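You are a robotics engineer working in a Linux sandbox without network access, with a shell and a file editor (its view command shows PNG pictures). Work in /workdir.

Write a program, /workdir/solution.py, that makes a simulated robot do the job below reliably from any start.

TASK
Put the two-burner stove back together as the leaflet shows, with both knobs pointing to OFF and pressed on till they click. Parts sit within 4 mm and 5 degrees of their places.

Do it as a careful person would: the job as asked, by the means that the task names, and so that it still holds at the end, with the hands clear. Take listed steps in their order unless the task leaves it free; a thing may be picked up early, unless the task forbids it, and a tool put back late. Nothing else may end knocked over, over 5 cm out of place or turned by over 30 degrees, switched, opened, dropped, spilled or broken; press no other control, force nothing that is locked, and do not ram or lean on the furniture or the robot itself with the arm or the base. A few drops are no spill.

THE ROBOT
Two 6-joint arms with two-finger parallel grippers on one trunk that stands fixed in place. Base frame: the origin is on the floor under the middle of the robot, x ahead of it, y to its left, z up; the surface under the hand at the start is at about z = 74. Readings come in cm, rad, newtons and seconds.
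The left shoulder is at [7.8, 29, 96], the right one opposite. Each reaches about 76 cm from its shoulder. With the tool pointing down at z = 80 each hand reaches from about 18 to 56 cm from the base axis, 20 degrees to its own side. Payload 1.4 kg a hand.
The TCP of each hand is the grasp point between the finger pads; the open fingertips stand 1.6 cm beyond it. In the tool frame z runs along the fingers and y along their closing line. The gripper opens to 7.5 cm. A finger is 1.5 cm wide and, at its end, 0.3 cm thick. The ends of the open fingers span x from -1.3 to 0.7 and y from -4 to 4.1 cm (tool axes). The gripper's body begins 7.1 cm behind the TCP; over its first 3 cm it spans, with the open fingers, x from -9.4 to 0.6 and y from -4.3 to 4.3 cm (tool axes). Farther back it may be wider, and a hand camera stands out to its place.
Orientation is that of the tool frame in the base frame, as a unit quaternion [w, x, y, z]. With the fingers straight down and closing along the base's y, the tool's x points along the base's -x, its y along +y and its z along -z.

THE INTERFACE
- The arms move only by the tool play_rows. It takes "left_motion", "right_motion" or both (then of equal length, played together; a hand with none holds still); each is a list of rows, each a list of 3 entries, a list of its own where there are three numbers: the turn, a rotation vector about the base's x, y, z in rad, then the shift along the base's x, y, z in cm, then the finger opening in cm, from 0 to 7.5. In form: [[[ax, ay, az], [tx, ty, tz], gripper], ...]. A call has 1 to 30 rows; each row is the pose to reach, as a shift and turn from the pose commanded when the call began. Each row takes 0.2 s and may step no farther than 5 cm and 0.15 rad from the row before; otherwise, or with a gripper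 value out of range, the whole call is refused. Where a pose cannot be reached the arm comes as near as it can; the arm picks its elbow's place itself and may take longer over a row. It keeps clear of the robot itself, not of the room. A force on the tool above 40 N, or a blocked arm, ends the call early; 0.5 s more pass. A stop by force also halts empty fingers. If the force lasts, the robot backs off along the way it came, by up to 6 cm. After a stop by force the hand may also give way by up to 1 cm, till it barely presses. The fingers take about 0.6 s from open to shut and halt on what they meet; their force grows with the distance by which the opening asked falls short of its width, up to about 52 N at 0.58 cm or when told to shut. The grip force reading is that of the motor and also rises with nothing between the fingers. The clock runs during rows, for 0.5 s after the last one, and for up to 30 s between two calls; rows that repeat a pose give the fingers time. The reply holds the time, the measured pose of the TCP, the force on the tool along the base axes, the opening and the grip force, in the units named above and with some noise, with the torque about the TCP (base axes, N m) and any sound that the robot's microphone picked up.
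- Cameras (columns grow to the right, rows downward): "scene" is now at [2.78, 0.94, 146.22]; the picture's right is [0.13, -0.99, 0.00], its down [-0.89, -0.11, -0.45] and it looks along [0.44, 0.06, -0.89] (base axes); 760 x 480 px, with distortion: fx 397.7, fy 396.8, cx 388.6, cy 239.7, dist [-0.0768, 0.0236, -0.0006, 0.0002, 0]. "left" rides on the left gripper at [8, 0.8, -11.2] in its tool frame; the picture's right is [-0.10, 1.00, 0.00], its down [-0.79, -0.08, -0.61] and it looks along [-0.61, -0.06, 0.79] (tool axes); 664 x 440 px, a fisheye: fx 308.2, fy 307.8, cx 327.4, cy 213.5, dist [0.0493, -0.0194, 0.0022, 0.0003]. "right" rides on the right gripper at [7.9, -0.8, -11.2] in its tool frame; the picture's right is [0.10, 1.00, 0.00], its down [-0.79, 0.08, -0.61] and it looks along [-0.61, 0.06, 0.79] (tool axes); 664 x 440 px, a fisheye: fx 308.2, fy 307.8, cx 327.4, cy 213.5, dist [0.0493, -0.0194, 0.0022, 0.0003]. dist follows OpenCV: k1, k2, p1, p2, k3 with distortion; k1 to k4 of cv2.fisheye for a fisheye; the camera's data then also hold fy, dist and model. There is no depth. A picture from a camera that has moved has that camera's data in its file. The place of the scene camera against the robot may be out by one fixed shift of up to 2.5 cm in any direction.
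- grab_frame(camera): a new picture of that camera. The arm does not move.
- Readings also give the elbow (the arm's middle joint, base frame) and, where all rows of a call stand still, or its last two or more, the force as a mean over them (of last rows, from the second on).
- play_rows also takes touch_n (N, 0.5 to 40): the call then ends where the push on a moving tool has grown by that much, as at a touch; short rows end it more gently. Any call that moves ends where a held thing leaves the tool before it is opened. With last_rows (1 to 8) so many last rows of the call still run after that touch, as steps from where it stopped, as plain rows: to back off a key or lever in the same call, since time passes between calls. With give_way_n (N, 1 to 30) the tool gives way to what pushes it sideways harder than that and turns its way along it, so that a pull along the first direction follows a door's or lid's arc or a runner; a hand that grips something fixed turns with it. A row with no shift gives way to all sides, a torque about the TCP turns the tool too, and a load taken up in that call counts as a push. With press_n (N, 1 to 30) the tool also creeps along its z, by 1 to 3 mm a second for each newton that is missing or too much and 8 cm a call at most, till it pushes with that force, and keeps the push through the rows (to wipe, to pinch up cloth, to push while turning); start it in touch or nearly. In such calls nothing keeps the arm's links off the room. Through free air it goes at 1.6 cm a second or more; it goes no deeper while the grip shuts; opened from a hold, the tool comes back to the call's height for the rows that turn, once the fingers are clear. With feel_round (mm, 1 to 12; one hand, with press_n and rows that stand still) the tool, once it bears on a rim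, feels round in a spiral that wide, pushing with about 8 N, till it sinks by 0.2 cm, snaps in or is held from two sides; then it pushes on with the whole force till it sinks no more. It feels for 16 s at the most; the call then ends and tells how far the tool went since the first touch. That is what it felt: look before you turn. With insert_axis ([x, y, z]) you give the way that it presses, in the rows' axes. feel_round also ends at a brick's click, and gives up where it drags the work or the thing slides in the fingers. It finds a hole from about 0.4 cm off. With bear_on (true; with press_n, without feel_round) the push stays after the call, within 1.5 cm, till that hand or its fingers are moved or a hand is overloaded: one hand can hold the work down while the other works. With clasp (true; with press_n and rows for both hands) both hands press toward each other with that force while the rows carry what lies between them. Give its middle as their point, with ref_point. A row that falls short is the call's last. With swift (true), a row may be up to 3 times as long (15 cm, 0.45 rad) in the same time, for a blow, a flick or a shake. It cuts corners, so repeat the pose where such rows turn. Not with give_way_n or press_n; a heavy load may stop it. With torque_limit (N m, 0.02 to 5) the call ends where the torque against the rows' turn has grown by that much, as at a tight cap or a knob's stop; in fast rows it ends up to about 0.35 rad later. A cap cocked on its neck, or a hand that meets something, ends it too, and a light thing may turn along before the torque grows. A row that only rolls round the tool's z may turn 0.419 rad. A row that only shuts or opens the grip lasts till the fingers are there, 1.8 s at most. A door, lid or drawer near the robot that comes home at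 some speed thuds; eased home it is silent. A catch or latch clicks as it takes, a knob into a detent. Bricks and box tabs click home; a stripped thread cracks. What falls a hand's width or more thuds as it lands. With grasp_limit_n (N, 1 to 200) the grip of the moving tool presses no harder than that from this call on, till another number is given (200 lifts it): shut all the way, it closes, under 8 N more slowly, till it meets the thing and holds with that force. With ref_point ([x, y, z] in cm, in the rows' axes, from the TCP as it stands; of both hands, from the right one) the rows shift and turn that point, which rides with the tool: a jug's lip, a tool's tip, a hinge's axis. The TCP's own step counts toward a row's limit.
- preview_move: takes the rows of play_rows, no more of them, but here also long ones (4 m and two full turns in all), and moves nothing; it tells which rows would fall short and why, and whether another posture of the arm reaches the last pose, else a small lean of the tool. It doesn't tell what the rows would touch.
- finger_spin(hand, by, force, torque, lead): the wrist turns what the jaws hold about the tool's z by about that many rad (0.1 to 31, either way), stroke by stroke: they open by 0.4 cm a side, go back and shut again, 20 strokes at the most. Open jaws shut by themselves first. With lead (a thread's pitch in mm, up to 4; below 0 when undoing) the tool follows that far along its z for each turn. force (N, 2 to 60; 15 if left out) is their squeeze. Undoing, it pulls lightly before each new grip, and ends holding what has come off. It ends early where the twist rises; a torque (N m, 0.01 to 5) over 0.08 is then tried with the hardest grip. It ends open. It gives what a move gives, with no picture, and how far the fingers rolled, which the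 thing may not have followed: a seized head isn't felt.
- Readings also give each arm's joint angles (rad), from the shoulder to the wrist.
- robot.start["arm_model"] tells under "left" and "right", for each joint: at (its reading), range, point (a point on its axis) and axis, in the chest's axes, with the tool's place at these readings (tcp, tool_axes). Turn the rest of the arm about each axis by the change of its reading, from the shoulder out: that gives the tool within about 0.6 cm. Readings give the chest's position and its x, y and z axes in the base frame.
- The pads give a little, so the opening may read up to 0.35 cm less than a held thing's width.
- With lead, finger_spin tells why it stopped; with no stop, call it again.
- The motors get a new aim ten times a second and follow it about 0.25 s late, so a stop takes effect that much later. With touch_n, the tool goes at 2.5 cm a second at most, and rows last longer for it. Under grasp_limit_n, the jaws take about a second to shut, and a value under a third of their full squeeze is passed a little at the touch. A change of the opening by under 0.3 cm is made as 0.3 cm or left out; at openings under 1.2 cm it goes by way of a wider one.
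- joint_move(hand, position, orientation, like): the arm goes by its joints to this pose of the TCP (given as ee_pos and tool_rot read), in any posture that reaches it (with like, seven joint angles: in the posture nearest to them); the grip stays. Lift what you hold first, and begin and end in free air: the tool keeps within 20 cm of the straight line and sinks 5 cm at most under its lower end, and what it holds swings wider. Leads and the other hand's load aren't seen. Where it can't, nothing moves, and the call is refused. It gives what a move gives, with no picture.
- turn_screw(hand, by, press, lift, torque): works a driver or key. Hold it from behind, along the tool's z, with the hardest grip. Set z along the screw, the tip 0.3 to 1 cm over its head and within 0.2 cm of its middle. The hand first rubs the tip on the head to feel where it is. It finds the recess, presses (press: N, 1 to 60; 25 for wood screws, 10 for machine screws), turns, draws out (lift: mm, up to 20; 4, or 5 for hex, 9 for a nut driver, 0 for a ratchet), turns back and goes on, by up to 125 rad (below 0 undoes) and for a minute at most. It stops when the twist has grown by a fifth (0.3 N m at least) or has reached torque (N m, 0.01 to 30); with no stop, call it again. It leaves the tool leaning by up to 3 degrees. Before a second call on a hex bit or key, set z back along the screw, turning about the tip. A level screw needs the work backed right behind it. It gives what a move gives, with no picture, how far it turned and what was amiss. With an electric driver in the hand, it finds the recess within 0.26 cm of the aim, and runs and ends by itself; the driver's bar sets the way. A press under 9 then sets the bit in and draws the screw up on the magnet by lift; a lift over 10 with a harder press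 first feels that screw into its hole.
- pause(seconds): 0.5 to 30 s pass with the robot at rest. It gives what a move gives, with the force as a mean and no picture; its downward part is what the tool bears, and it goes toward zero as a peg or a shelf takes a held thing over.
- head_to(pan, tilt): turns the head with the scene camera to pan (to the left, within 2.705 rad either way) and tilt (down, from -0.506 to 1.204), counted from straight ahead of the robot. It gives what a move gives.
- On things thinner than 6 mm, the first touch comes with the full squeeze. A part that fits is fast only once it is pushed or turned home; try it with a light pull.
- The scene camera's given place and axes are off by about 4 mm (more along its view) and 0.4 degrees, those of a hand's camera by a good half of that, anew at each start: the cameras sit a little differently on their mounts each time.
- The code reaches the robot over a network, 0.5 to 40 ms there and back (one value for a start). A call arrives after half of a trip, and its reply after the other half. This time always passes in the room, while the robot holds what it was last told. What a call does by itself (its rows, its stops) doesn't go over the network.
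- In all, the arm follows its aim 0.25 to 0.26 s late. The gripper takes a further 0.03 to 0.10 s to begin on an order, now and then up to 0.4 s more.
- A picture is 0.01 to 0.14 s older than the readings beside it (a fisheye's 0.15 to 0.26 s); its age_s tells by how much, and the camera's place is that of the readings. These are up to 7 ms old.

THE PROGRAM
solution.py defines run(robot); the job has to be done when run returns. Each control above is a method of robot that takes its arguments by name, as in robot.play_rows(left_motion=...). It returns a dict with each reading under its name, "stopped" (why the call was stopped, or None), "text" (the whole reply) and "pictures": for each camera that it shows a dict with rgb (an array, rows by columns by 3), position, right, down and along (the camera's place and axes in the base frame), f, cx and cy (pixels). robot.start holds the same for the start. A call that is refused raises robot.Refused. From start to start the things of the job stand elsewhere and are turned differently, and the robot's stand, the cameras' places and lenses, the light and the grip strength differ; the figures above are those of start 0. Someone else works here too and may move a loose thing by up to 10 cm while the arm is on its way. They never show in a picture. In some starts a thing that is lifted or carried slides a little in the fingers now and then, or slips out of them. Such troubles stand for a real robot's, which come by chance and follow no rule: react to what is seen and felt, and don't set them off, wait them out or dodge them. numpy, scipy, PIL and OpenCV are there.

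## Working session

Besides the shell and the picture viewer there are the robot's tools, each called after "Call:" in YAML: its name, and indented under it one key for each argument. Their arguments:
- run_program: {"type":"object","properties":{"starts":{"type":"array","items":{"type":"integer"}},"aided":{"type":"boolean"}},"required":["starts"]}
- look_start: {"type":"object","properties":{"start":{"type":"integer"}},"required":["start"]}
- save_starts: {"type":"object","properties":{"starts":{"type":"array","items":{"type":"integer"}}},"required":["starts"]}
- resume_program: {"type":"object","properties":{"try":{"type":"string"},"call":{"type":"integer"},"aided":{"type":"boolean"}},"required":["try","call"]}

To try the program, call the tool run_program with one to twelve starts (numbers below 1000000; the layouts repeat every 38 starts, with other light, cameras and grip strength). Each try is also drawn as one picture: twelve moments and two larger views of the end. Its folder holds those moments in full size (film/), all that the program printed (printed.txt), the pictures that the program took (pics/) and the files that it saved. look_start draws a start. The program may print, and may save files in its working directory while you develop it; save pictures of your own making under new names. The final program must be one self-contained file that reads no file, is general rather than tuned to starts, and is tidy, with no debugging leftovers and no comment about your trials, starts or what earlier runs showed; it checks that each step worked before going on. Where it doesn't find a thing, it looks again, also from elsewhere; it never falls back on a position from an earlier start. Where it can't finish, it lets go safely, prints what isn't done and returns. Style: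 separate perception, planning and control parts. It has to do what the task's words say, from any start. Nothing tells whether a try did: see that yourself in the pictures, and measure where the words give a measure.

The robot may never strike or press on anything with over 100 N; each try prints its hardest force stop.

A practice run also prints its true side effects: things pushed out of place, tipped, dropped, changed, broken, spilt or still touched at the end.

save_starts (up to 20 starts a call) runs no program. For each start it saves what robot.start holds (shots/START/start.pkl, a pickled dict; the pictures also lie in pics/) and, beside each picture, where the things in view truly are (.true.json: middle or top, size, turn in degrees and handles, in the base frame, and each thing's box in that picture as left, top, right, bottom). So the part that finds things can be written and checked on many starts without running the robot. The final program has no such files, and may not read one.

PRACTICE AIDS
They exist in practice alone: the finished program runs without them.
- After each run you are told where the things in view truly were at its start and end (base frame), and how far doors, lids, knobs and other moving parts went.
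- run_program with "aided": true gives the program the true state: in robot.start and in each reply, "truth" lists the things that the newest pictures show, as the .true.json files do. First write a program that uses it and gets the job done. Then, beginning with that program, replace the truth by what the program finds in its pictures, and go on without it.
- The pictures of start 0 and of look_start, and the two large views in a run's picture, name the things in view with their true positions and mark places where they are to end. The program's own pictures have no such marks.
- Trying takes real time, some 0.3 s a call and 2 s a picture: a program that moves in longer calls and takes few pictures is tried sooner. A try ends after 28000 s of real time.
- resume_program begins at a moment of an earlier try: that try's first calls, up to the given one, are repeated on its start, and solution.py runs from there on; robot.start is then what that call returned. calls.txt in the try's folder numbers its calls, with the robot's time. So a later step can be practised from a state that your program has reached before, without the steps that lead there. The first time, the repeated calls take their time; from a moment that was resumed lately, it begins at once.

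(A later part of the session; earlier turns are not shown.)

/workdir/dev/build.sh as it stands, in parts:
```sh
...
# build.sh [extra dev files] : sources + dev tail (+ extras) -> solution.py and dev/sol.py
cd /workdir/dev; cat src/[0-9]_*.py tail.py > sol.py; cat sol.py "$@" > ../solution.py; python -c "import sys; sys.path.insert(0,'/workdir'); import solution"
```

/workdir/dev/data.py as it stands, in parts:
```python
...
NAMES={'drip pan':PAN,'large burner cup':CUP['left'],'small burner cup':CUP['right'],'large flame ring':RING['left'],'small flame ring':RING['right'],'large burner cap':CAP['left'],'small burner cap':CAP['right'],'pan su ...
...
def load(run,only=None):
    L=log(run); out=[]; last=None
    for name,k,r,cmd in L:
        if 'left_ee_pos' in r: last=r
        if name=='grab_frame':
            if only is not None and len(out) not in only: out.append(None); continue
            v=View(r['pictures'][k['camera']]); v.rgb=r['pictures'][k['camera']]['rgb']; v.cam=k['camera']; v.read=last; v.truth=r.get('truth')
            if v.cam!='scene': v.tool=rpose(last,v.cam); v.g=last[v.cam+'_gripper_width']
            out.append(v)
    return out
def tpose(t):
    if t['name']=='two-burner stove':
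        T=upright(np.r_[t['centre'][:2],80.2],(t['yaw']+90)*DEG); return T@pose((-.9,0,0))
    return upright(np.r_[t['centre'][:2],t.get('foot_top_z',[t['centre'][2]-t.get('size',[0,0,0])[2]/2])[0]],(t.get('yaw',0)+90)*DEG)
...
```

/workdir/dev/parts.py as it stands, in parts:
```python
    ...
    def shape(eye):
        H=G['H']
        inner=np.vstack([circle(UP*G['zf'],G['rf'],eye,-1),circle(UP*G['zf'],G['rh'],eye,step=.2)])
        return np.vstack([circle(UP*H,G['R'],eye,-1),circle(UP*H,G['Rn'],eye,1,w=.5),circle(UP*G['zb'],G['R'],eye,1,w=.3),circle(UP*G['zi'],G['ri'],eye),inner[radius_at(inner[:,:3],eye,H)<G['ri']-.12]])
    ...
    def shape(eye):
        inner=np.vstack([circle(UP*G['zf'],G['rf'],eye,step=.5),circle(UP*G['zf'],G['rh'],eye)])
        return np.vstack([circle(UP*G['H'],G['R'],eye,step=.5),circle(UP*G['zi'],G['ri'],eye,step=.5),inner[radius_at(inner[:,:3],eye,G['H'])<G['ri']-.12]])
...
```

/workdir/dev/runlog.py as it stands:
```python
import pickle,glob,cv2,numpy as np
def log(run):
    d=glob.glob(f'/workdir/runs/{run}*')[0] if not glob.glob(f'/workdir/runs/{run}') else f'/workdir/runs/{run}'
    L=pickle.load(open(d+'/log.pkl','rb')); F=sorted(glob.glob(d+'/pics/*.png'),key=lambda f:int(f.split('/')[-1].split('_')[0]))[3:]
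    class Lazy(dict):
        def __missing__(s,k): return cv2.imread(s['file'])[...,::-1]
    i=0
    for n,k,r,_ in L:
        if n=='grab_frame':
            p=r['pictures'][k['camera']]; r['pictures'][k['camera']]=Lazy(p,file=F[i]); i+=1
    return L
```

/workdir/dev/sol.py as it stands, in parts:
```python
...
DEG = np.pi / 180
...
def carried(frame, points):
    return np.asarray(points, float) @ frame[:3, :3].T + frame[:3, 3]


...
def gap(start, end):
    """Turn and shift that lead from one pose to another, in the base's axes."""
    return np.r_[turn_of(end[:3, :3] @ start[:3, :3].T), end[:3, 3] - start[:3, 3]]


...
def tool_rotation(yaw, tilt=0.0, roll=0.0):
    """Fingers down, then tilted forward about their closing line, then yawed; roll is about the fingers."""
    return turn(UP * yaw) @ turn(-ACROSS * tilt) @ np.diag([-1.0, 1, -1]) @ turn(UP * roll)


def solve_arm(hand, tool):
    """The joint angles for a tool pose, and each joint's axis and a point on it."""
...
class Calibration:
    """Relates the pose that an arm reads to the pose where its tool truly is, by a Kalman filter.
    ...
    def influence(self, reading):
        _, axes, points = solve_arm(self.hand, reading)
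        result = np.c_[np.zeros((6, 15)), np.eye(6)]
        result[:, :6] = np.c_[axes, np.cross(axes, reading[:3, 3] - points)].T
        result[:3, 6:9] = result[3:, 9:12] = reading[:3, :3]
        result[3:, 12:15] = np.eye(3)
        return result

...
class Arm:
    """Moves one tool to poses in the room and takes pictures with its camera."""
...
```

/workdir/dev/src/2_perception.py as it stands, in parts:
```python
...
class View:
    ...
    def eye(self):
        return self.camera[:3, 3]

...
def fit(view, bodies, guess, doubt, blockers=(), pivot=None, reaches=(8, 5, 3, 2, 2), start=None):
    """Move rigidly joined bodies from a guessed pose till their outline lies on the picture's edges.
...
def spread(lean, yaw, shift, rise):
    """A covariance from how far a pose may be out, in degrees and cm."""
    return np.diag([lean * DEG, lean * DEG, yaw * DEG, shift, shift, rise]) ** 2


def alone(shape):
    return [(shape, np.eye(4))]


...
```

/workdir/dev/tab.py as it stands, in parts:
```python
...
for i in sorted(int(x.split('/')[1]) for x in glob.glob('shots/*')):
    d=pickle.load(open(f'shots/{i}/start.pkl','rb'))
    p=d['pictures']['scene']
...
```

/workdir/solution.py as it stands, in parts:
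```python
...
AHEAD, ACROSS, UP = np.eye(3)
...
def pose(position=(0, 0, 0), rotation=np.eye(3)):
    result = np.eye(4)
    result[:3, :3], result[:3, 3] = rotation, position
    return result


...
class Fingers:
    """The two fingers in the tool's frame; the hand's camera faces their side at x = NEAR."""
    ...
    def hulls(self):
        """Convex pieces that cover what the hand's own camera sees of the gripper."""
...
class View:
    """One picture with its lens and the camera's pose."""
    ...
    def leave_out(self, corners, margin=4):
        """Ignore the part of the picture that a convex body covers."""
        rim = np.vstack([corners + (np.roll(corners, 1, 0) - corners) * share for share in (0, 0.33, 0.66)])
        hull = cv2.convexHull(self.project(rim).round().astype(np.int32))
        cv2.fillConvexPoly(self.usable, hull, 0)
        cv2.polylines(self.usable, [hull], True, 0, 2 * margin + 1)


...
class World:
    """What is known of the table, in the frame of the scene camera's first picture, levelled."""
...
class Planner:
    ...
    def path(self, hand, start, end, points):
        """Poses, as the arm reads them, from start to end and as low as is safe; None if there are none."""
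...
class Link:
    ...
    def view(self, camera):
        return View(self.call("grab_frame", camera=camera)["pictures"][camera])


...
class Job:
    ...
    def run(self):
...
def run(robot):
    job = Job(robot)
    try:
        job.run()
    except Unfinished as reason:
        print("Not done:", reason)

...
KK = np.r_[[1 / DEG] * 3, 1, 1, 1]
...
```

View /tmp/a.png

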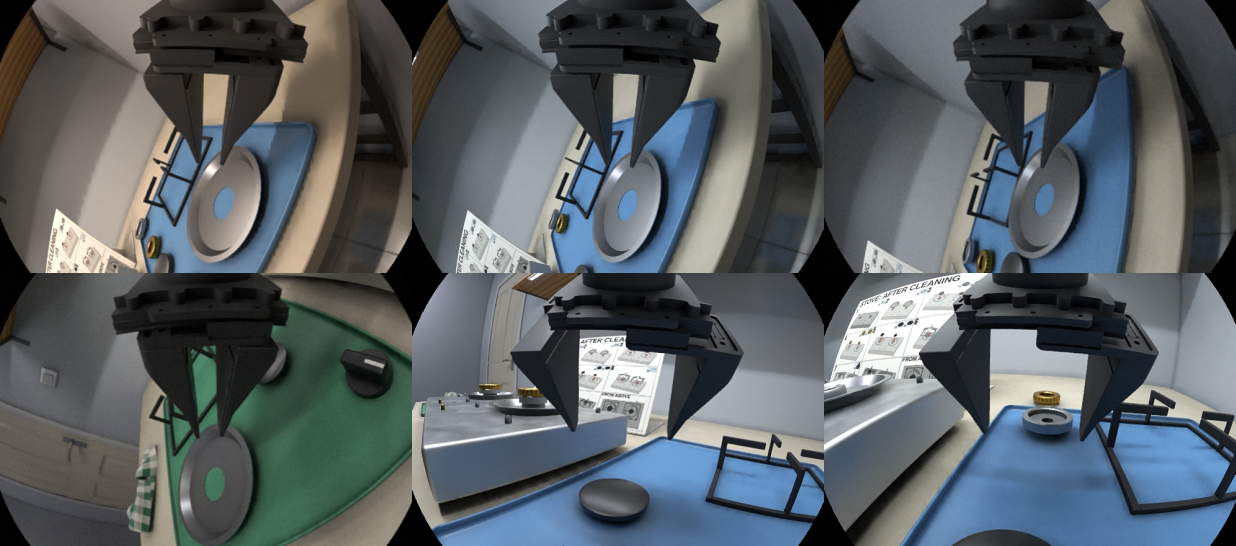

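```bash
cd /workdir/dev; cat > replay.py <<'E'
"""replay.py run... : re-run a try's own program on its logged replies and save the perception cases."""
import sys,glob,pickle,types,os,numpy as np
from runlog import log
def replay(run):
    d=f'/workdir/runs/{run}'; L=log(run); m=types.ModuleType('m'); sys.modules['m']=m
    exec(compile(open(d+'/solution.py').read(),'old','exec'),m.__dict__)
    key={m.STOVE:'STOVE',m.TRAY:'TRAY',m.LEAFLET:'LEAFLET',m.PAN:'PAN',m.SUPPORT:'SUPPORT',m.KNOB:'KNOB'}
    for n in ('CUP','RING','CAP'):
        for s in m.SIDE: key[getattr(m,n)[s]]=f"{n}['{s}']"
    class R:
        i=0; pic=-1; last=None; Refused=RuntimeError
        start=pickle.load(open(d+'/start.pkl' if os.path.exists(d+'/start.pkl') else f"/workdir/shots/{run.split('start')[1]}/start.pkl",'rb'))
        def __getattr__(s,n):
            def f(**k):
                if R.i>=len(L) or L[R.i][0]!=n: raise KeyboardInterrupt(f'diverged at {R.i}')
                r=L[R.i][2]; R.i+=1
                if n=='grab_frame': R.pic+=1; R.picture=dict(r['pictures'][k['camera']]); R.cam=k['camera']; R.truth=r.get('truth')
                else: R.last=r
                return r
            return f
    job=m.Job(R()); C=[]
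    def grab(kind,view,**k):
        w=job.world
        C.append(dict(kind=kind,run=run,pic=R.pic,picture=R.picture,camera=view.camera.copy(),hand=R.cam,truth=R.truth,
            tool=job.arms[R.cam].tool if R.cam!='scene' else None,doubt=job.arms[R.cam].doubt if R.cam!='scene' else None,width=R.last.get(R.cam+'_gripper_width'),stove=w.stove.copy(),fixtures=[(key[s],p) for s,p in w.fixtures],
            parts={p.name:(None if p.pose is None else p.pose.copy(),p.seated) for p in w.parts},**k))
    fp,fo,su=m.find_part,m.follow_part,m.survey
    def find_part(view,world,part,*a,**k):
        grab('find',view,name=part.name); r=fp(view,world,part,*a,**k); C[-1]['result']=r; return r
    def follow_part(view,shape,expected,doubt,blockers=(),pivot=None):
        grab('follow',view,shape=key[shape],expected=expected,prior=doubt,blockers=[(key[s],p) for s,p in blockers],pivot=pivot); r=fo(view,shape,expected,doubt,blockers,pivot); C[-1]['result']=r; return r
    def survey(view,world,wanted):
        grab('survey',view,names=[p.name for p in wanted]); return su(view,world,wanted)
    m.find_part,m.follow_part,m.survey=find_part,follow_part,survey
    try: job.run()
    except (KeyboardInterrupt,Exception) as e: print(run,R.i,len(L),repr(e)[:80])
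    pickle.dump(C,open(d+'/cases.pkl','wb'))
if __name__=='__main__':
    for r in sys.argv[1:]: replay(r)
E
cat > cases.py <<'E'
import pickle,glob,cv2
from data import *
def cases(pat,kind):
    return [c for f in sorted(glob.glob(f'/workdir/runs/{pat}/cases.pkl')) for c in pickle.load(open(f,'rb')) if c['kind']==kind]
def setup(c):
    rgb=cv2.imread(c['picture']['file'])[...,::-1]; v=View(dict(c['picture'],rgb=rgb)); v.rgb=rgb
    if c['hand']!='scene':
        v.camera=inv(c['tool'])@c['camera']
        for h in Fingers(c['width']).hulls(): v.leave_out(h)
    v.camera=c['camera']; w=World(c['stove'],[(eval(s),p) for s,p in c['fixtures']])
    for p in w.parts: p.pose,p.seated=c['parts'][p.name]
    return v,w,{p.name:p for p in w.parts}
def true_pose(c,shape,near):
    """truth of the nearest thing of this shape, moved into the program's frame by the stove"""
    s0=pickle.load(open(f"/workdir/runs/{c['run']}/log.pkl",'rb')) if False else None
    if c['run'] not in _ST: _ST[c['run']]=next(t for n,k,r,_ in log(c['run']) for t in r.get('truth') or [] if t['name']=='two-burner stove')
    st=tpose(_ST[c['run']]); off=c['stove'][:3,3]-st[:3,3]
    o=[(np.array(t['centre'])-UP*shape.height/2+off,t) for t in c['truth'] or [] if NAMES.get(t['name']) is shape]
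    return min(o,key=lambda a:norm(a[0]-near)) if o else (np.full(3,np.nan),{})
_ST={}
E
cd /workdir/runs; ls -d 014* | xargs -P2 -n1 sh -c 'cd /workdir/dev; OMP_NUM_THREADS=1 python replay.py $0'; cd ../dev; cat > /tmp/t4.py <<'E'
import sys; sys.path.insert(0,'/workdir/dev')
from cases import *
for c in cases('014*','find'):
    v,w,P=setup(c); p=P[c['name']]; r=c['result']; tp,t=true_pose(c,p.shape,p.pose[:3,3])
    if r is None or norm(r[:3,3]-tp)>.8: print(c['run'][4:],c['pic'],c['name'],'exp-true',p.pose[:3,3]-tp,'res-true',None if r is None else r[:3,3]-tp,'sd',np.sqrt(np.diag(c['doubt']))*KK)
E
python /tmp/t4.py
```

```text
014_start10 89 89 Unfinished("the right drip pan won't go into its place")
014_start11 231 231 Unfinished("the large burner cap isn't in sight")
014_start12 101 101 Unfinished("the right drip pan won't go into its place")
014_start13 320 320 Unfinished("the small flame ring won't go into its place")
014_start3 112 112 Unfinished("the right drip pan won't go into its place")
014_start5 100 100 Unfinished("the right drip pan won't go into its place")
014_start6 166 166 Setback('out of reach')
start10 17 right drip pan exp-true [ 0.1  -0.13  0.  ] res-true None sd [1.06 0.78 0.89 0.79 0.82 0.48]
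start11 32 small burner cup exp-true [ 0.2  -0.31  0.05] res-true [ 1.05 -0.05 -0.06] sd [0.51 0.54 0.51 0.31 0.32 0.29]
start11 56 large burner cap exp-true [-0.32 -0.08  0.  ] res-true None sd [0.49 0.51 0.46 0.28 0.24 0.25]
start12 17 right drip pan exp-true [-0.25 -0.02  0.  ] res-true None sd [0.82 0.63 0.67 0.79 0.64 0.37]
start12 19 right drip pan exp-true [-0.25 -0.01  0.  ] res-true None sd [0.82 0.63 0.67 0.78 0.64 0.37]
start12 21 right drip pan exp-true [-0.25 -0.    0.  ] res-true None sd [0.82 0.63 0.67 0.79 0.64 0.37]
start12 23 right drip pan exp-true [-0.24 -0.02  0.  ] res-true None sd [0.82 0.63 0.67 0.79 0.64 0.37]
start12 25 right drip pan exp-true [-0.25 -0.    0.  ] res-true None sd [0.82 0.63 0.67 0.79 0.64 0.37]
start13 73 small flame ring exp-true [ 0.43  0.23 -0.13] res-true None sd [0.4  0.4  0.39 0.19 0.18 0.19]
start13 75 small flame ring exp-true [ 1.36 -0.17 -1.65] res-true None sd [0.42 0.41 0.41 0.2  0.19 0.2 ]
start13 77 small flame ring exp-true [ 1.36 -0.17 -1.65] res-true None sd [0.42 0.41 0.41 0.2  0.19 0.2 ]
start2 9 left drip pan exp-true [-0.08  0.02  0.  ] res-true [-1.11  0.23  0.27] sd [0.53 0.73 0.66 0.51 0.4  0.37]
start2 16 right drip pan exp-true [ 0.13 -0.15 -0.1 ] res-true [-0.59 -0.57 -0.01] sd [0.53 0.73 0.66 0.52 0.41 0.35]
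start2 31 small burner cup exp-true [0.08 0.11 0.05] res-true [ 0.55  0.71 -0.08] sd [0.54 0.52 0.51 0.33 0.35 0.26]
start3 21 right drip pan exp-true [ 0.37 -0.07  0.  ] res-true None sd [0.8  0.56 0.65 0.77 0.6  0.38]
start3 23 right drip pan exp-true [ 0.38 -0.08  0.  ] res-true None sd [0.8  0.56 0.64 0.77 0.6  0.38]
start3 25 right drip pan exp-true [ 0.38 -0.08  0.  ] res-true None sd [0.8  0.57 0.64 0.77 0.6  0.38]
start3 27 right drip pan exp-true [ 0.38 -0.08  0.  ] res-true None sd [0.8  0.56 0.64 0.77 0.6  0.38]
start5 17 right drip pan exp-true [ 0.01 -0.04  0.  ] res-true None sd [0.75 0.61 0.62 0.7  0.64 0.38]
start5 19 right drip pan exp-true [-0.04 -0.06  0.  ] res-true None sd [0.75 0.61 0.63 0.7  0.64 0.38]
start5 21 right drip pan exp-true [-0.03 -0.06  0.  ] res-true None sd [0.75 0.61 0.62 0.7  0.64 0.38]
start5 23 right drip pan exp-true [-0.04 -0.06  0.  ] res-true None sd [0.75 0.61 0.62 0.7  0.64 0.38]
start5 25 right drip pan exp-true [-0.04 -0.06  0.  ] res-true None sd [0.75 0.61 0.62 0.7  0.64 0.38]
start6 9 left drip pan exp-true [-0.06  0.2   0.  ] res-true [-1.66  0.28  0.37] sd [0.53 0.7  0.64 0.47 0.42 0.37]
start6 10 left drip pan exp-true [-1.66  0.28  0.37] res-true None sd [0.53 0.7  0.64 0.47 0.43 0.38]
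start6 12 left drip pan exp-true [-0.06  0.2   0.  ] res-true [-1.67  0.33  0.38] sd [0.53 0.7  0.64 0.47 0.42 0.37]
start6 13 left drip pan exp-true [-1.67  0.33  0.38] res-true [-1.71  0.24  0.39] sd [0.53 0.7  0.64 0.47 0.43 0.37]
start6 35 small burner cup exp-true [0.16 0.22 0.05] res-true [ 1.99 -0.33  0.32] sd [0.63 0.71 0.5  0.29 0.32 0.25]
start6 37 small burner cup exp-true [ 0.61  0.41 -0.02] res-true [ 1.65 -0.03 -0.09] sd [0.63 0.71 0.5  0.29 0.32 0.25]
start6 38 small burner cup exp-true [ 4.35  1.67 -0.09] res-true [ 0.91  0.35 -0.29] sd [0.52 0.53 0.5  0.28 0.34 0.25]
```

```bash
cd /workdir/dev; python - <<'E'
s=open('replay.py').read()
s=s.replace("    try: job.run()","""    co=m.Arm.correct
    def correct(arm,view,correction,left):
        cam=correction@view.camera; true=correction@arm.tool
        s=m.fit(view,m.alone(m.STOVE),np.linalg.inv(correction)@job.world.stove,m.spread(2,2,1,1),[(p.shape,np.linalg.inv(correction)@p.pose) for p in job.world.parts if p.pose is not None],arm.tool[:3,3],(2,2))
        if s.score: C.append(dict(kind='cal',run=run,pic=R.pic,hand=arm.hand,reading=arm.reading,true=job.world.stove@np.linalg.inv(s.pose)@arm.tool,cov=s.covariance,score=s.score,width=arm.width,model=arm.tool,joints=R.last[arm.hand+'_joint angles']))
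        co(arm,view,correction,left)
    m.Arm.correct=correct
    try: job.run()""")
open('replay.py','w').write(s)
E
echo 013_start0 014_start2 014_start11 014_start13 014_start6 | xargs -P2 -n1 sh -c 'OMP_NUM_THREADS=1 python replay.py $0'
cat > /tmp/t5.py <<'E'
import sys; sys.path.insert(0,'/workdir/dev')
from cases import *
def torques(hand,T):
    a,ax,pt=solve_arm(hand,T)
    grip=carried(T,(-2,0,-10)); masses=[((pt[1]+pt[2])/2,1.4,2),((pt[2]+pt[3])/2,1.0,3),(pt[3],.5,3),(pt[4],.4,5),(grip,.8,6)]
    tau=np.array([sum(m*9.81/100*ax[j]@np.cross(p-pt[j],-UP) for p,m,last in masses if j<last) for j in range(6)])
    cam=np.array([9.81/100*.15*ax[j]@np.cross(carried(T,(8,0,-11))-pt[j],-UP) for j in range(6)])
    return tau,cam
C=[c for c in cases('01[34]*','cal') if c['score']>.55]
sets={}
for c in C: sets.setdefault((c['run'],c['hand']),[]).append(c)
for mode in (0,1):
  print('mode',mode)
  for k,S in sets.items():
    if len(S)<12: continue
    cal=Calibration(k[1]); J=[];y=[];W=[]
    for c in S:
        j=cal.influence(c['reading'])[:,:15]; tau,cam=torques(k[1],c['reading'])
        if mode: j=np.c_[j,(j[:,:6]*(tau+cam))[:,1:],j[:,5]*cam[5]]
        J.append(j); y.append(gap(c['reading'],c['true'])); W.append(inv(c['cov']+np.diag(np.repeat([.15*DEG,.06],3)**2)))
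    pr=np.r_[Calibration.PRIOR[:15],[.01,.01,.05,.05,.1,.1]][:J[0].shape[1]]
    H=np.diag(pr**-2.)+sum(j.T@w@j for j,w in zip(J,W)); x=np.linalg.solve(H,sum(j.T@w@v for j,w,v in zip(J,W,y)))
    r=np.array([v-j@x for j,v in zip(J,y)])
    print(k[0][4:],k[1][0],len(S),'rms',np.sqrt((r**2).mean(0))*KK,'off',x[:6]/DEG,'flex deg/Nm',x[15:]/DEG,'+-',np.sqrt(np.diag(inv(H)))[15:]/DEG if k[0][-1]=='2' and mode else '')
E
python /tmp/t5.py
```

```text
014_start11 231 231 Unfinished("the large burner cap isn't in sight")
014_start13 320 320 Unfinished("the small flame ring won't go into its place")
014_start6 166 166 Setback('out of reach')
mode 0
start0 l 30 rms [0.3  0.31 0.16 0.06 0.08 0.07] off [-0.58  0.09 -0.26 -0.64  1.72 -0.31] flex deg/Nm [] +- 
start0 r 27 rms [0.38 0.3  0.29 0.11 0.1  0.1 ] off [ 0.15  0.51  0.1   1.52 -1.08 -0.35] flex deg/Nm [] +- 
start11 l 15 rms [0.28 0.28 0.13 0.05 0.11 0.11] off [ 0.07  0.45  0.18  1.51 -1.66  0.68] flex deg/Nm [] +- 
start11 r 13 rms [0.34 0.35 0.24 0.08 0.12 0.09] off [-0.32 -0.28  0.22 -2.48 -0.81  0.52] flex deg/Nm [] +- 
start13 l 20 rms [0.2  0.35 0.16 0.06 0.09 0.09] off [ 0.91 -0.2   0.29 -2.23 -1.95  1.02] flex deg/Nm [] +- 
start2 l 30 rms [0.38 0.31 0.18 0.08 0.11 0.09] off [-0.77  0.24 -0.34  3.23  1.7  -1.11] flex deg/Nm [] +- 
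start2 r 25 rms [0.31 0.31 0.19 0.1  0.11 0.12] off [-0.1   0.34 -0.42  5.08  0.14 -1.03] flex deg/Nm [] +- 
mode 1
start0 l 30 rms [0.23 0.18 0.09 0.04 0.06 0.04] off [-0.42 -1.56  0.5  -0.83  1.5  -0.27] flex deg/Nm [0.09 0.06 0.51 0.09 1.37 0.68] +- 
start0 r 27 rms [0.2  0.22 0.33 0.09 0.07 0.09] off [-0.01 -2.05  1.67  1.17 -0.8  -0.39] flex deg/Nm [ 0.11 -0.08  0.81  0.65 -1.25 -0.62] +- 
start11 l 15 rms [0.11 0.1  0.11 0.03 0.06 0.08] off [ 0.14 -1.69 -0.42  1.32 -1.38  0.71] flex deg/Nm [ 0.09  0.28  0.41  0.   -0.39 -0.19] +- 
start11 r 13 rms [0.18 0.18 0.2  0.06 0.08 0.07] off [-0.48 -1.79  0.54 -2.52 -0.69  0.46] flex deg/Nm [ 0.09 -0.01  0.63 -0.11  0.89  0.44] +- 
start13 l 20 rms [0.15 0.2  0.12 0.06 0.08 0.06] off [ 0.99 -1.62  1.28 -2.8  -2.03  1.08] flex deg/Nm [ 0.09  0.06  0.29 -0.24  1.72  0.85] +- 
start2 l 30 rms [0.26 0.23 0.18 0.06 0.09 0.08] off [-0.73 -1.82  0.3   3.12  1.61 -1.09] flex deg/Nm [0.09 0.02 0.53 0.53 0.21 0.11] +- [0.02 0.1  0.15 0.24 2.6  5.14]
start2 r 25 rms [0.19 0.19 0.2  0.05 0.09 0.09] off [-0.19 -2.7   1.67  4.69  0.17 -1.05] flex deg/Nm [ 0.15 -0.16  0.82 -0.15  0.2   0.1 ] +- [0.02 0.11 0.18 0.24 2.59 5.14]
```

```bash
cd /workdir/dev; sed -i "s/hand=R.cam,truth=R.truth,/hand=R.cam,truth=R.truth,reading=job.arms[R.cam].reading if R.cam!='scene' else None,/" replay.py
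(cd ../runs; ls -d 013* 014*) | xargs -P2 -n1 sh -c 'OMP_NUM_THREADS=1 python replay.py $0' >/dev/null
cat > /tmp/t6.py <<'E'
import sys; sys.path.insert(0,'/workdir/dev')
from cases import *
from scipy.optimize import minimize
def torques(hand,T):
    a,ax,pt=solve_arm(hand,T)
    masses=[(pt[2],1.2,2),(pt[3],1.0,3),(pt[4],.4,5),(carried(T,(0,0,-10)),.9,6)]
    return np.array([sum(m*.0981*ax[j]@np.cross(p-pt[j],-UP) for p,m,last in masses if j<last) for j in range(6)])
REF=torques('left',pose((41,30,86),tool_rotation(0))); print('ref',REF)
def feats(hand,T):
    j=Calibration(hand).influence(T)[:,:15]; return np.c_[j,(j[:,:6]*(torques(hand,T)-REF))[:,1:5]]
def skew(v): return np.cross(np.eye(3),v)
sets={}
for c in cases('01[34]*','cal'):
    if c['score']>.55: sets.setdefault((c['run'],c['hand']),[]).append((c['pic'],c['reading'],np.eye(6),gap(c['reading'],c['true']),c['cov']))
for c in cases('01[34]*','follow'):
    if c['result'] is None or c['pivot'] is not None: continue
    p=c['result'][:3,3]; tp,t=true_pose(c,eval(c['shape']),p)
    if not norm(p-tp)<3 or p[2]>c['stove'][2,3]-3: continue
    A=np.c_[skew(p-c['tool'][:3,3]).T,np.eye(3)]
    assert np.allclose(A[:,:3]@[1,0,0],np.cross([1,0,0],p-c['tool'][:3,3]))
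    sets[c['run'],c['hand']].append((c['pic'],c['reading'],A,A@gap(c['reading'],c['tool'])+tp-p,np.eye(3)*.15**2))
D=[]
for k,S in sets.items():
    S.sort(key=lambda s:s[0]); n=len(S)
    A=[s[2] for s in S]; from scipy.linalg import block_diag
    G=np.array([[gap(a[1],b[1]) for a in S] for b in S])
    D.append(dict(k=k,A=block_diag(*A),J=np.vstack([s[2]@feats(k[1],s[1]) for s in S]),y=np.concatenate([s[3] for s in S]),R=block_diag(*[s[4] for s in S]),dr=norm(G[...,:3],axis=2),dp=norm(G[...,3:],axis=2),n=n,sz=[len(a) for a in A]))
names='j1 j2 j3 j4 j5 j6 turn shift base f2 f3 f4 f5 lrot lpos Lr Lp wrot wpos'.split()
x0=np.log([.7,.6,.7,2.5,2,2,1,.3,1.5,.04,.1,.2,.3,.3,.12,.7,22,.1,.05])
def build(d,x):
    h=np.exp(x[:19]); mu=np.r_[np.zeros(15),x[19:23]*DEG*.1]
    sd=np.r_[h[:6]*DEG,[h[6]*DEG]*3,[h[7]]*3,[h[8]]*3,h[9:13]*DEG]
    K=np.kron(np.exp(-(d['dr']/h[15])**2-(d['dp']/h[16])**2),np.diag(np.repeat([h[13]*DEG,h[14]],3)**2))+np.kron(np.eye(d['n']),np.diag(np.repeat([h[17]*DEG,h[18]],3)**2))
    return d['y']-d['J']@mu,(d['J']*sd**2)@d['J'].T+d['A']@K@d['A'].T+d['R']
def nll(x):
    t=0
    for d in D:
        r,K=build(d,x); L=np.linalg.cholesky(K); t+=.5*(np.linalg.solve(L,r)**2).sum()+np.log(np.diag(L)).sum()
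    return t+.5*((x[:19]-x0)**2).sum()
o=minimize(nll,np.r_[x0,1,.5,5,3],method='L-BFGS-B',options=dict(maxiter=40))
print({n:round(float(v),3) for n,v in zip(names,np.exp(o.x))},'flex mean',o.x[19:]*.1)
E_=[]
for d in D:
    r,K=build(d,o.x); e=np.cumsum([0]+d['sz'])
    for i,s in enumerate(d['sz']):
        if s==3:
            a=slice(0,e[i]); b=slice(e[i],e[i+1]); E_.append(r[b]-K[b,a]@np.linalg.solve(K[a,a],r[a]))
E_=np.array(E_); print(len(E_),'tray prediction rms',np.sqrt((E_**2).mean(0)),'max',np.abs(E_).max(0))
E
OMP_NUM_THREADS=1 python /tmp/t6.py
```

```text
ref [ 0.    9.65  4.97 -0.38  0.    0.  ]
{'j1': 0.534, 'j2': 0.133, 'j3': 0.275, 'j4': 2.499, 'j5': 1.651, 'j6': 2.57, 'turn': 0.139, 'shift': 0.122, 'base': 0.993, 'f2': 0.009, 'f3': 0.03, 'f4': 0.066, 'f5': 0.135, 'lrot': 0.496, 'lpos': 0.545, 'Lr': 26.247, 'Lp': 123.791, 'wrot': 0.035, 'wpos': 0.051} flex mean [ 0.05 -0.01  0.5   0.41]
45 tray prediction rms [0.2  0.21 0.19] max [0.53 0.55 0.42]
```

```bash
cd /workdir/dev; ls; ls src; wc -l src/*; cat build.sh n.sh; ls /workdir
```

```text
PG.pkl
PG2.pkl
ba.py
base.py
build.sh
cam.py
cases.py
data.py
exp1.py
exp2.py
fingerba.py
fit.py
kin.py
mont.py
n.sh
partba.py
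parts.py
replay.py
runlog.py
sol.py
src
src_v1
tab.py
tail.py
0_head.py
1_shapes.py
2_perception.py
3_arm.py
4_plan.py
5_control.py
6_task.py
   66 src/0_head.py
  285 src/1_shapes.py
  397 src/2_perception.py
  111 src/3_arm.py
  214 src/4_plan.py
  112 src/5_control.py
  245 src/6_task.py
 1430 total
#!/bin/bash
# build.sh [extra dev files] : sources + dev tail (+ extras) -> solution.py and dev/sol.py
cd /workdir/dev; cat src/[0-9]_*.py tail.py > sol.py; cat sol.py "$@" > ../solution.py; python -c "import sys; sys.path.insert(0,'/workdir'); import solution"
#!/bin/bash
# n.sh run : short notes
grep -av "follow \|  stove\|survey\|candidate\|^\[[0-9]*,0\]" /workdir/runs/$1*/notes.txt | cut -c1-${2:-150}
dev
pics
runs
shots
solution.py
start0
```

```bash
cd /workdir/dev; cat src/0_head.py src/1_shapes.py
```

```text
"""Reassemble the two-burner stove in the order of its leaflet.

Lengths are in cm and angles in rad. A pose is a 4 x 4 matrix. A part's frame lies in the
middle of its foot; the stove's lies in the middle of its top plate, with x toward OFF.
"""
from dataclasses import dataclass, field
from itertools import product

import cv2
import numpy as np
from numpy.linalg import inv, norm
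from scipy.optimize import linear_sum_assignment
from scipy.spatial.transform import Rotation

DEG = np.pi / 180
AHEAD, ACROSS, UP = np.eye(3)
SIDE = {"left": 1, "right": -1}


def turn(vector):
    return Rotation.from_rotvec(vector).as_matrix()


def turn_of(matrix):
    return Rotation.from_matrix(matrix[:3, :3]).as_rotvec()


def pose(position=(0, 0, 0), rotation=np.eye(3)):
    result = np.eye(4)
    result[:3, :3], result[:3, 3] = rotation, position
    return result


def upright(position, yaw=0.0):
    return pose(position, turn(UP * yaw))


def carried(frame, points):
    return np.asarray(points, float) @ frame[:3, :3].T + frame[:3, 3]


def yaw_of(frame):
    return np.arctan2(frame[1, 0] - frame[0, 1], frame[0, 0] + frame[1, 1])


def lean_of(frame):
    return np.arccos(np.clip(frame[2, 2], -1, 1))


def wrapped(angle, period=2 * np.pi):
    return (angle + period / 2) % period - period / 2


def gap(start, end):
    """Turn and shift that lead from one pose to another, in the base's axes."""
    return np.r_[turn_of(end[:3, :3] @ start[:3, :3].T), end[:3, 3] - start[:3, 3]]


def nudged(frame, step):
    return pose(frame[:3, 3] + step[3:], turn(step[:3]) @ frame[:3, :3])


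def raised(frame, height):
    return pose(UP * height) @ frame


# ======================================================================================
# The things: their edges as a camera sees them, and their bulk
# ======================================================================================
# An outline has one row for each edge point: place, tangent, outward direction,
# polarity (1 if the outside is brighter, -1 if darker, 0 if either) and weight.
# A colour is red, green and blue as multiples of a drip pan's.

ALLOY, BRASS, ENAMEL, BLACK = (1.3, 1.3, 1.3), (1.5, 1.25, 0.6), (0.6, 0.65, 0.65), (0.4, 0.42, 0.42)


def circle(height, radius, eye=None, half=0, centre=(0, 0), polarity=0, weight=1.0, step=0.3):
    """A level circle; half = 1 keeps the part that faces the eye, -1 the part behind."""
    angle = np.linspace(0, 2 * np.pi, max(10, int(2 * np.pi * radius / step)), endpoint=False)
    out = np.c_[np.cos(angle), np.sin(angle), 0 * angle]
    points = np.r_[centre, height] + radius * out
    rows = np.c_[points, np.cross(UP, out), out, np.tile((polarity, weight), (len(out), 1))]
    return rows[((eye - points) * out).sum(1) * half > 0] if half else rows


def segment(start, end, out, polarity=0, weight=1.0, step=0.6):
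    start, along = np.asarray(start, float), np.subtract(end, start)
    count = max(2, int(norm(along) / step))
    points = start + np.outer((np.arange(count) + 0.5) / count, along)
    return np.c_[points, np.tile(np.r_[along / norm(along), out, polarity, weight], (count, 1))]


def post_outline(centre, radius, height, eye):
    """The foot and both flanks of a small dark post."""
    toward = eye[:2] - centre
    rows = [circle(0, radius, eye, 1, centre, polarity=1)]
    for sign in (1, -1):
        angle = np.arctan2(toward[1], toward[0]) + sign * np.arccos(min(radius / norm(toward), 1))
        out = np.array([np.cos(angle), np.sin(angle), 0])
        foot = np.r_[centre, 0.05] + radius * out
        rows.append(segment(foot, foot + UP * height, out, 1, step=height / 3.1))
    return np.vstack(rows)


@dataclass
class Box:
    low: np.ndarray
    high: np.ndarray

    def __post_init__(self):
        self.low, self.high = np.sort([self.low, self.high], axis=0).astype(float)

    def hides(self, points, eye, margin):
        ray = eye - points + 1e-9
        a, b = (self.low - margin - points) / ray, (self.high + margin - points) / ray
        enter, leave = np.minimum(a, b).max(1), np.maximum(a, b).min(1)
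        return (enter < leave) & (leave > 0) & (enter < 1)

    def distance(self, points):
        return np.maximum(self.low - points, points - self.high).max(-1)

    def outline(self, eye, polarity, step=0.6):
        rows, corners = [], np.array([self.low, self.high])
        for a, i, j in product(range(3), (0, 1), (0, 1)):
            b, c = (a + 1) % 3, (a + 2) % 3
            start, out = self.low.copy(), np.zeros(3)
            start[b], start[c], out[b], out[c] = corners[i, b], corners[j, c], 2 * i - 1, 2 * j - 1
            facing = (eye - start) * out > 0
            if facing[b] != facing[c]:
                end = np.where(np.arange(3) == a, self.high, start)
                rows.append(segment(start, end, out, polarity, step=step))
        return np.vstack(rows)


@dataclass
class Disc:
    radius: float
    bottom: float
    top: float
    centre: tuple = (0, 0)
    hollow: float = -np.inf     # radius of a round opening

    def hides(self, points, eye, margin):
        ray, start = eye - points + 1e-9, points[:, :2] - self.centre
        a, b = ((z - points[:, 2]) / ray[:, 2] for z in (self.bottom, self.top))
        enter, leave = np.maximum(np.minimum(a, b), 0), np.minimum(np.maximum(a, b), 1)
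        nearest = np.clip(-(start * ray[:, :2]).sum(1) / (ray[:, :2] ** 2).sum(1), enter, leave)
        least, *ends = (norm(start + share[:, None] * ray[:, :2], axis=1) for share in (nearest, enter, leave))
        return (enter < leave) & (least < self.radius + margin) & (np.maximum(*ends) > self.hollow - margin)

    def distance(self, points):
        radius = norm(points[..., :2] - self.centre, axis=-1)
        beside = np.maximum(radius - self.radius, self.hollow - radius)
        return np.maximum(beside, np.maximum(self.bottom - points[..., 2], points[..., 2] - self.top))


def seen_through(rows, eye, height, radius):
    """Those rows that the eye sees through a level round opening."""
    share = (height - rows[:, 2]) / (eye[2] - rows[:, 2])
    return rows[norm(rows[:, :2] + share[:, None] * (eye[:2] - rows[:, :2]), axis=1) < radius - 0.12]


class Stove:
    HALF = np.array([13.45, 23.4])
    HEIGHT = 6.2
    PIN_OFFSET = 7.38
    BORE = {"left": 1.39, "right": 1.10}
    BURNER = {side: np.array([3.23, 12.0 * sign]) for side, sign in SIDE.items()}
    STEM = {side: np.array([-10.26, 5.0 * sign]) for side, sign in SIDE.items()}
    radius = 24

    def __init__(self):
        self.pins = [burner + self.PIN_OFFSET * np.array(corner)
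                     for burner in self.BURNER.values() for corner in product((1, -1), repeat=2)]
        self.solids = ([Box(np.r_[-self.HALF, -self.HEIGHT], np.r_[self.HALF, -0.25])]
                       + [Disc(1.9, 0, 1.2, centre) for centre in self.BURNER.values()]
                       + [Disc(0.4, 0, 0.9, centre) for centre in self.pins]
                       + [Disc(0.3, 0, 1.4, centre) for centre in self.STEM.values()])

    def outline(self, eye):
        x, y = self.HALF
        rows = [post_outline(pin, 0.385, 0.55, eye) for pin in self.pins]
        for side, sign in SIDE.items():
            burner, stem = self.BURNER[side], self.STEM[side]
            rows += [segment((sign * x, -y, -0.2), (sign * x, y, -0.2), sign * AHEAD, weight=0.3),
                     segment((-x, sign * y, -0.2), (x, sign * y, -0.2), sign * ACROSS, weight=0.3),
                     circle(1.1, self.BORE[side], centre=burner, polarity=1),
                     circle(1.1, 1.87, eye, -1, burner),
                     circle(0, 1.91, eye, 1, burner, polarity=1),
                     post_outline(stem, 0.3, 1.1, eye),
                     circle(0, 0.35, centre=stem + (0, 2.737), polarity=1),
                     circle(0, 0.17, centre=stem + (-1.847, 2.275), polarity=1, weight=0.5)]
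        return np.vstack(rows)


class Tray:
    HALF, FLOOR, HEIGHT, WALL = np.array([19.5, 16.0]), 0.4, 1.2, 0.5
    radius = 20

    def __init__(self):
        (x, y), top = self.HALF, self.HEIGHT
        self.whole = Box((-x, -y, 0), (x, y, top))
        self.solids = [wall for sign in (1, -1) for wall in (Box((sign * x, -y, 0), (sign * (x - self.WALL), y, top)),
                                                             Box((-x, sign * y, 0), (x, sign * (y - self.WALL), top)))]

    def outline(self, eye):
        return self.whole.outline(eye, 0)


class Leaflet:
    """A board that leans away from the stove; its frame lies in the middle of its foot."""
    HALF, TOP, STAND = 21.0, np.array([16.7, 0, 24.0]), 2.6

    def __init__(self):
        self.solids = [self]

    def distance(self, points):
        normal = np.cross(self.TOP, ACROSS) / norm(self.TOP)
        return np.maximum(np.abs(points[..., 1]) - self.HALF, points @ normal)

    def outline(self, eye):
        ends = [self.HALF * ACROSS, -self.HALF * ACROSS]
        return np.vstack([segment(*ends, -AHEAD)] + [segment(end, end + 0.7 * self.TOP, end / self.HALF) for end in ends])


class Pan:
    period = 0
    radius, height = 7.2, 1.2
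    solids = [Disc(radius, 0.1, height, hollow=5.74), Disc(5.74, 0, 0.1, hollow=2.05)]

    def outline(self, eye):
        floor = np.vstack([circle(0.1, 5.74, step=0.5), circle(0.1, 2.05)])
        return np.vstack([circle(1.2, self.radius, step=0.5), circle(1.19, 6.55, step=0.5),
                          seen_through(floor, eye, 1.2, 6.55)])


@dataclass(eq=False)
class Socket:
    """A burner cup or flame ring: a band with a spigot below it and a recess on top."""
    colour: tuple
    radius: float
    height: float
    band_bottom: float
    recess_radius: float
    recess_floor: float
    period = 0

    def __post_init__(self):
        self.solids = [Disc(self.radius, self.band_bottom, self.height)]

    def outline(self, eye):
        rim = self.height - 0.05
        floor = np.vstack([circle(self.recess_floor, self.recess_radius - 0.15, eye, -1, weight=0.4),
                           circle(self.recess_floor, 0.71, step=0.12)])
        return np.vstack([circle(rim, self.radius, eye, -1, step=0.15),
                          circle(rim, self.radius, eye, 1, weight=0.5),
                          circle(self.band_bottom, self.radius, eye, 1, weight=0.2),
                          circle(rim - 0.03, self.recess_radius, weight=0.5),
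                          seen_through(floor, eye, rim, self.recess_radius)])


@dataclass(eq=False)
class Cap:
    radius: float
    colour, period = ENAMEL, 0
    height, band_bottom = 1.2, 0.45

    def __post_init__(self):
        self.solids = [Disc(self.radius, self.band_bottom, 1.05)]

    def outline(self, eye):
        return np.vstack([circle(1.0, self.radius, eye, -1, step=0.2),
                          circle(self.band_bottom, self.radius, eye, 1, weight=0.6, step=0.2),
                          circle(0.85, self.radius - 0.05, eye, 1, weight=0.3, step=0.2)])


class Support:
    """A square frame with four uprights whose prongs point to its middle."""
    period = np.pi / 2
    radius, height = 8.5, 5.15
    solids = [Box(*(np.array(box) @ turn(UP * quarter * np.pi / 2).T))
              for box, quarter in product([[(7.9, -8.5, 0), (8.5, 8.5, 0.51)],
                                           [(7.73, -0.227, 0.51), (8.48, 0.227, 5.15)],
                                           [(2.63, -0.227, 4.32), (8.48, 0.227, 5.15)]], range(4))]

    def outline(self, eye):
        rows = []
        for box in self.solids:
            edge = box.outline(eye, 1)
            hidden = [other.hides(edge[:, :3], eye, 0.08) for other in self.solids if other is not box]
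            rows.append(edge[~np.any(hidden, axis=0)])
        return np.vstack(rows)


class Knob:
    """A disc with a fin along x, whose white pointer lies on the +x half."""
    colour, period = BLACK, 2 * np.pi
    radius, height = 1.8, 2.3
    fin = Box((-1.6, -0.53, 0.72), (1.6, 0.53, 2.3))
    solids = [Disc(radius, 0, 0.72), fin]

    def outline(self, eye):
        disc = np.vstack([circle(0.72, self.radius, eye, -1, polarity=1, step=0.2),
                          circle(0, self.radius, eye, 1, polarity=1, weight=0.5, step=0.2)])
        fin = self.fin.outline(eye, 0, 0.25)
        fin = fin[fin[:, 2] > 0.8]
        against_disc = self.solids[0].hides(2 * fin[:, :3] - eye, eye, 0)
        fin[:, 10] = np.where(against_disc, 0.3, 1)
        pointer = [segment((0.21, y, 2.3), (1.4, y, 2.3), np.sign(y) * ACROSS, -1, step=0.15)
                   for y in (0.126, -0.126)]
        return np.vstack([disc[~self.fin.hides(disc[:, :3], eye, 0.08)], fin, *pointer,
                          segment((0.21, -0.06, 2.3), (0.21, 0.06, 2.3), -AHEAD, -1)])


@dataclass(eq=False)
class Fingers:
    """The two fingers in the tool's frame; the hand's camera faces their side at x = NEAR."""
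    opening: float
    TIP, NEAR, FAR = 1.65, 0.63, -0.65
    FLARE = 0.72                                            # widening toward -x for each cm from the tip
    THICKNESS = ((TIP, 0.3), (-1.04, 0.77), (-3.8, 1.92))   # (z, thickness)
    solids = ()

    def outline(self, eye):
        rows = []
        for sign in (1, -1):
            inner, out = sign * (self.opening / 2 + 0.03), sign * ACROSS
            tip, bend, root = [(self.NEAR, inner + sign * thickness, z) for z, thickness in self.THICKNESS]
            near, far = (self.NEAR, inner, self.TIP), (self.FAR, inner, self.TIP)
            rows += [segment(root, bend, out, 1, 0.5, 0.25), segment(bend, tip, out, 1, 1, 0.22),
                     segment(tip, near, UP, 1, 2), segment(near, far, -out, 1, 0.5, 0.3),
                     segment(far, far - 3.6 * np.array([self.FLARE, 0, 1]), -out, 1, 0.5, 0.37)]
        return np.vstack(rows)

    def hulls(self):
        """Convex pieces that cover what the hand's own camera sees of the gripper."""
        x, half = self.NEAR, self.opening / 2
        pieces = [[(x, y, z) for y, z in product((4.4, -4.4), (-7, -14))],
                  [(x, half + y, z) for y, z in product((2.4, -3.55), (-6, -8))]]
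        blade = [(x, 0, self.TIP), (x, 0.3, self.TIP), (x, 0.77, -1), (x, 0, -6), (-6.5, 0, -6), (self.FAR, 0, self.TIP)]
        root = [(x, 0.77, -1), (x, 2.45, -5), (x, 2.45, -7), (x, 0, -7), (x, 0, -1)]
        pieces += [(np.array(piece) + half * ACROSS) * (1, sign, 1) for piece in (blade, root) for sign in (1, -1)]
        return [np.array(piece) for piece in pieces]


STOVE, TRAY, LEAFLET, PAN, SUPPORT, KNOB = Stove(), Tray(), Leaflet(), Pan(), Support(), Knob()
CUP = {"left": Socket(ALLOY, 2.9, 2.1, 0.95, 2.38, 1.38), "right": Socket(ALLOY, 2.3, 2.1, 0.95, 1.74, 1.38)}
RING = {"left": Socket(BRASS, 3.0, 1.7, 0.6, 2.09, 0.97), "right": Socket(BRASS, 2.4, 1.7, 0.6, 1.46, 0.97)}
CAP = {"left": Cap(3.1), "right": Cap(2.5)}
```

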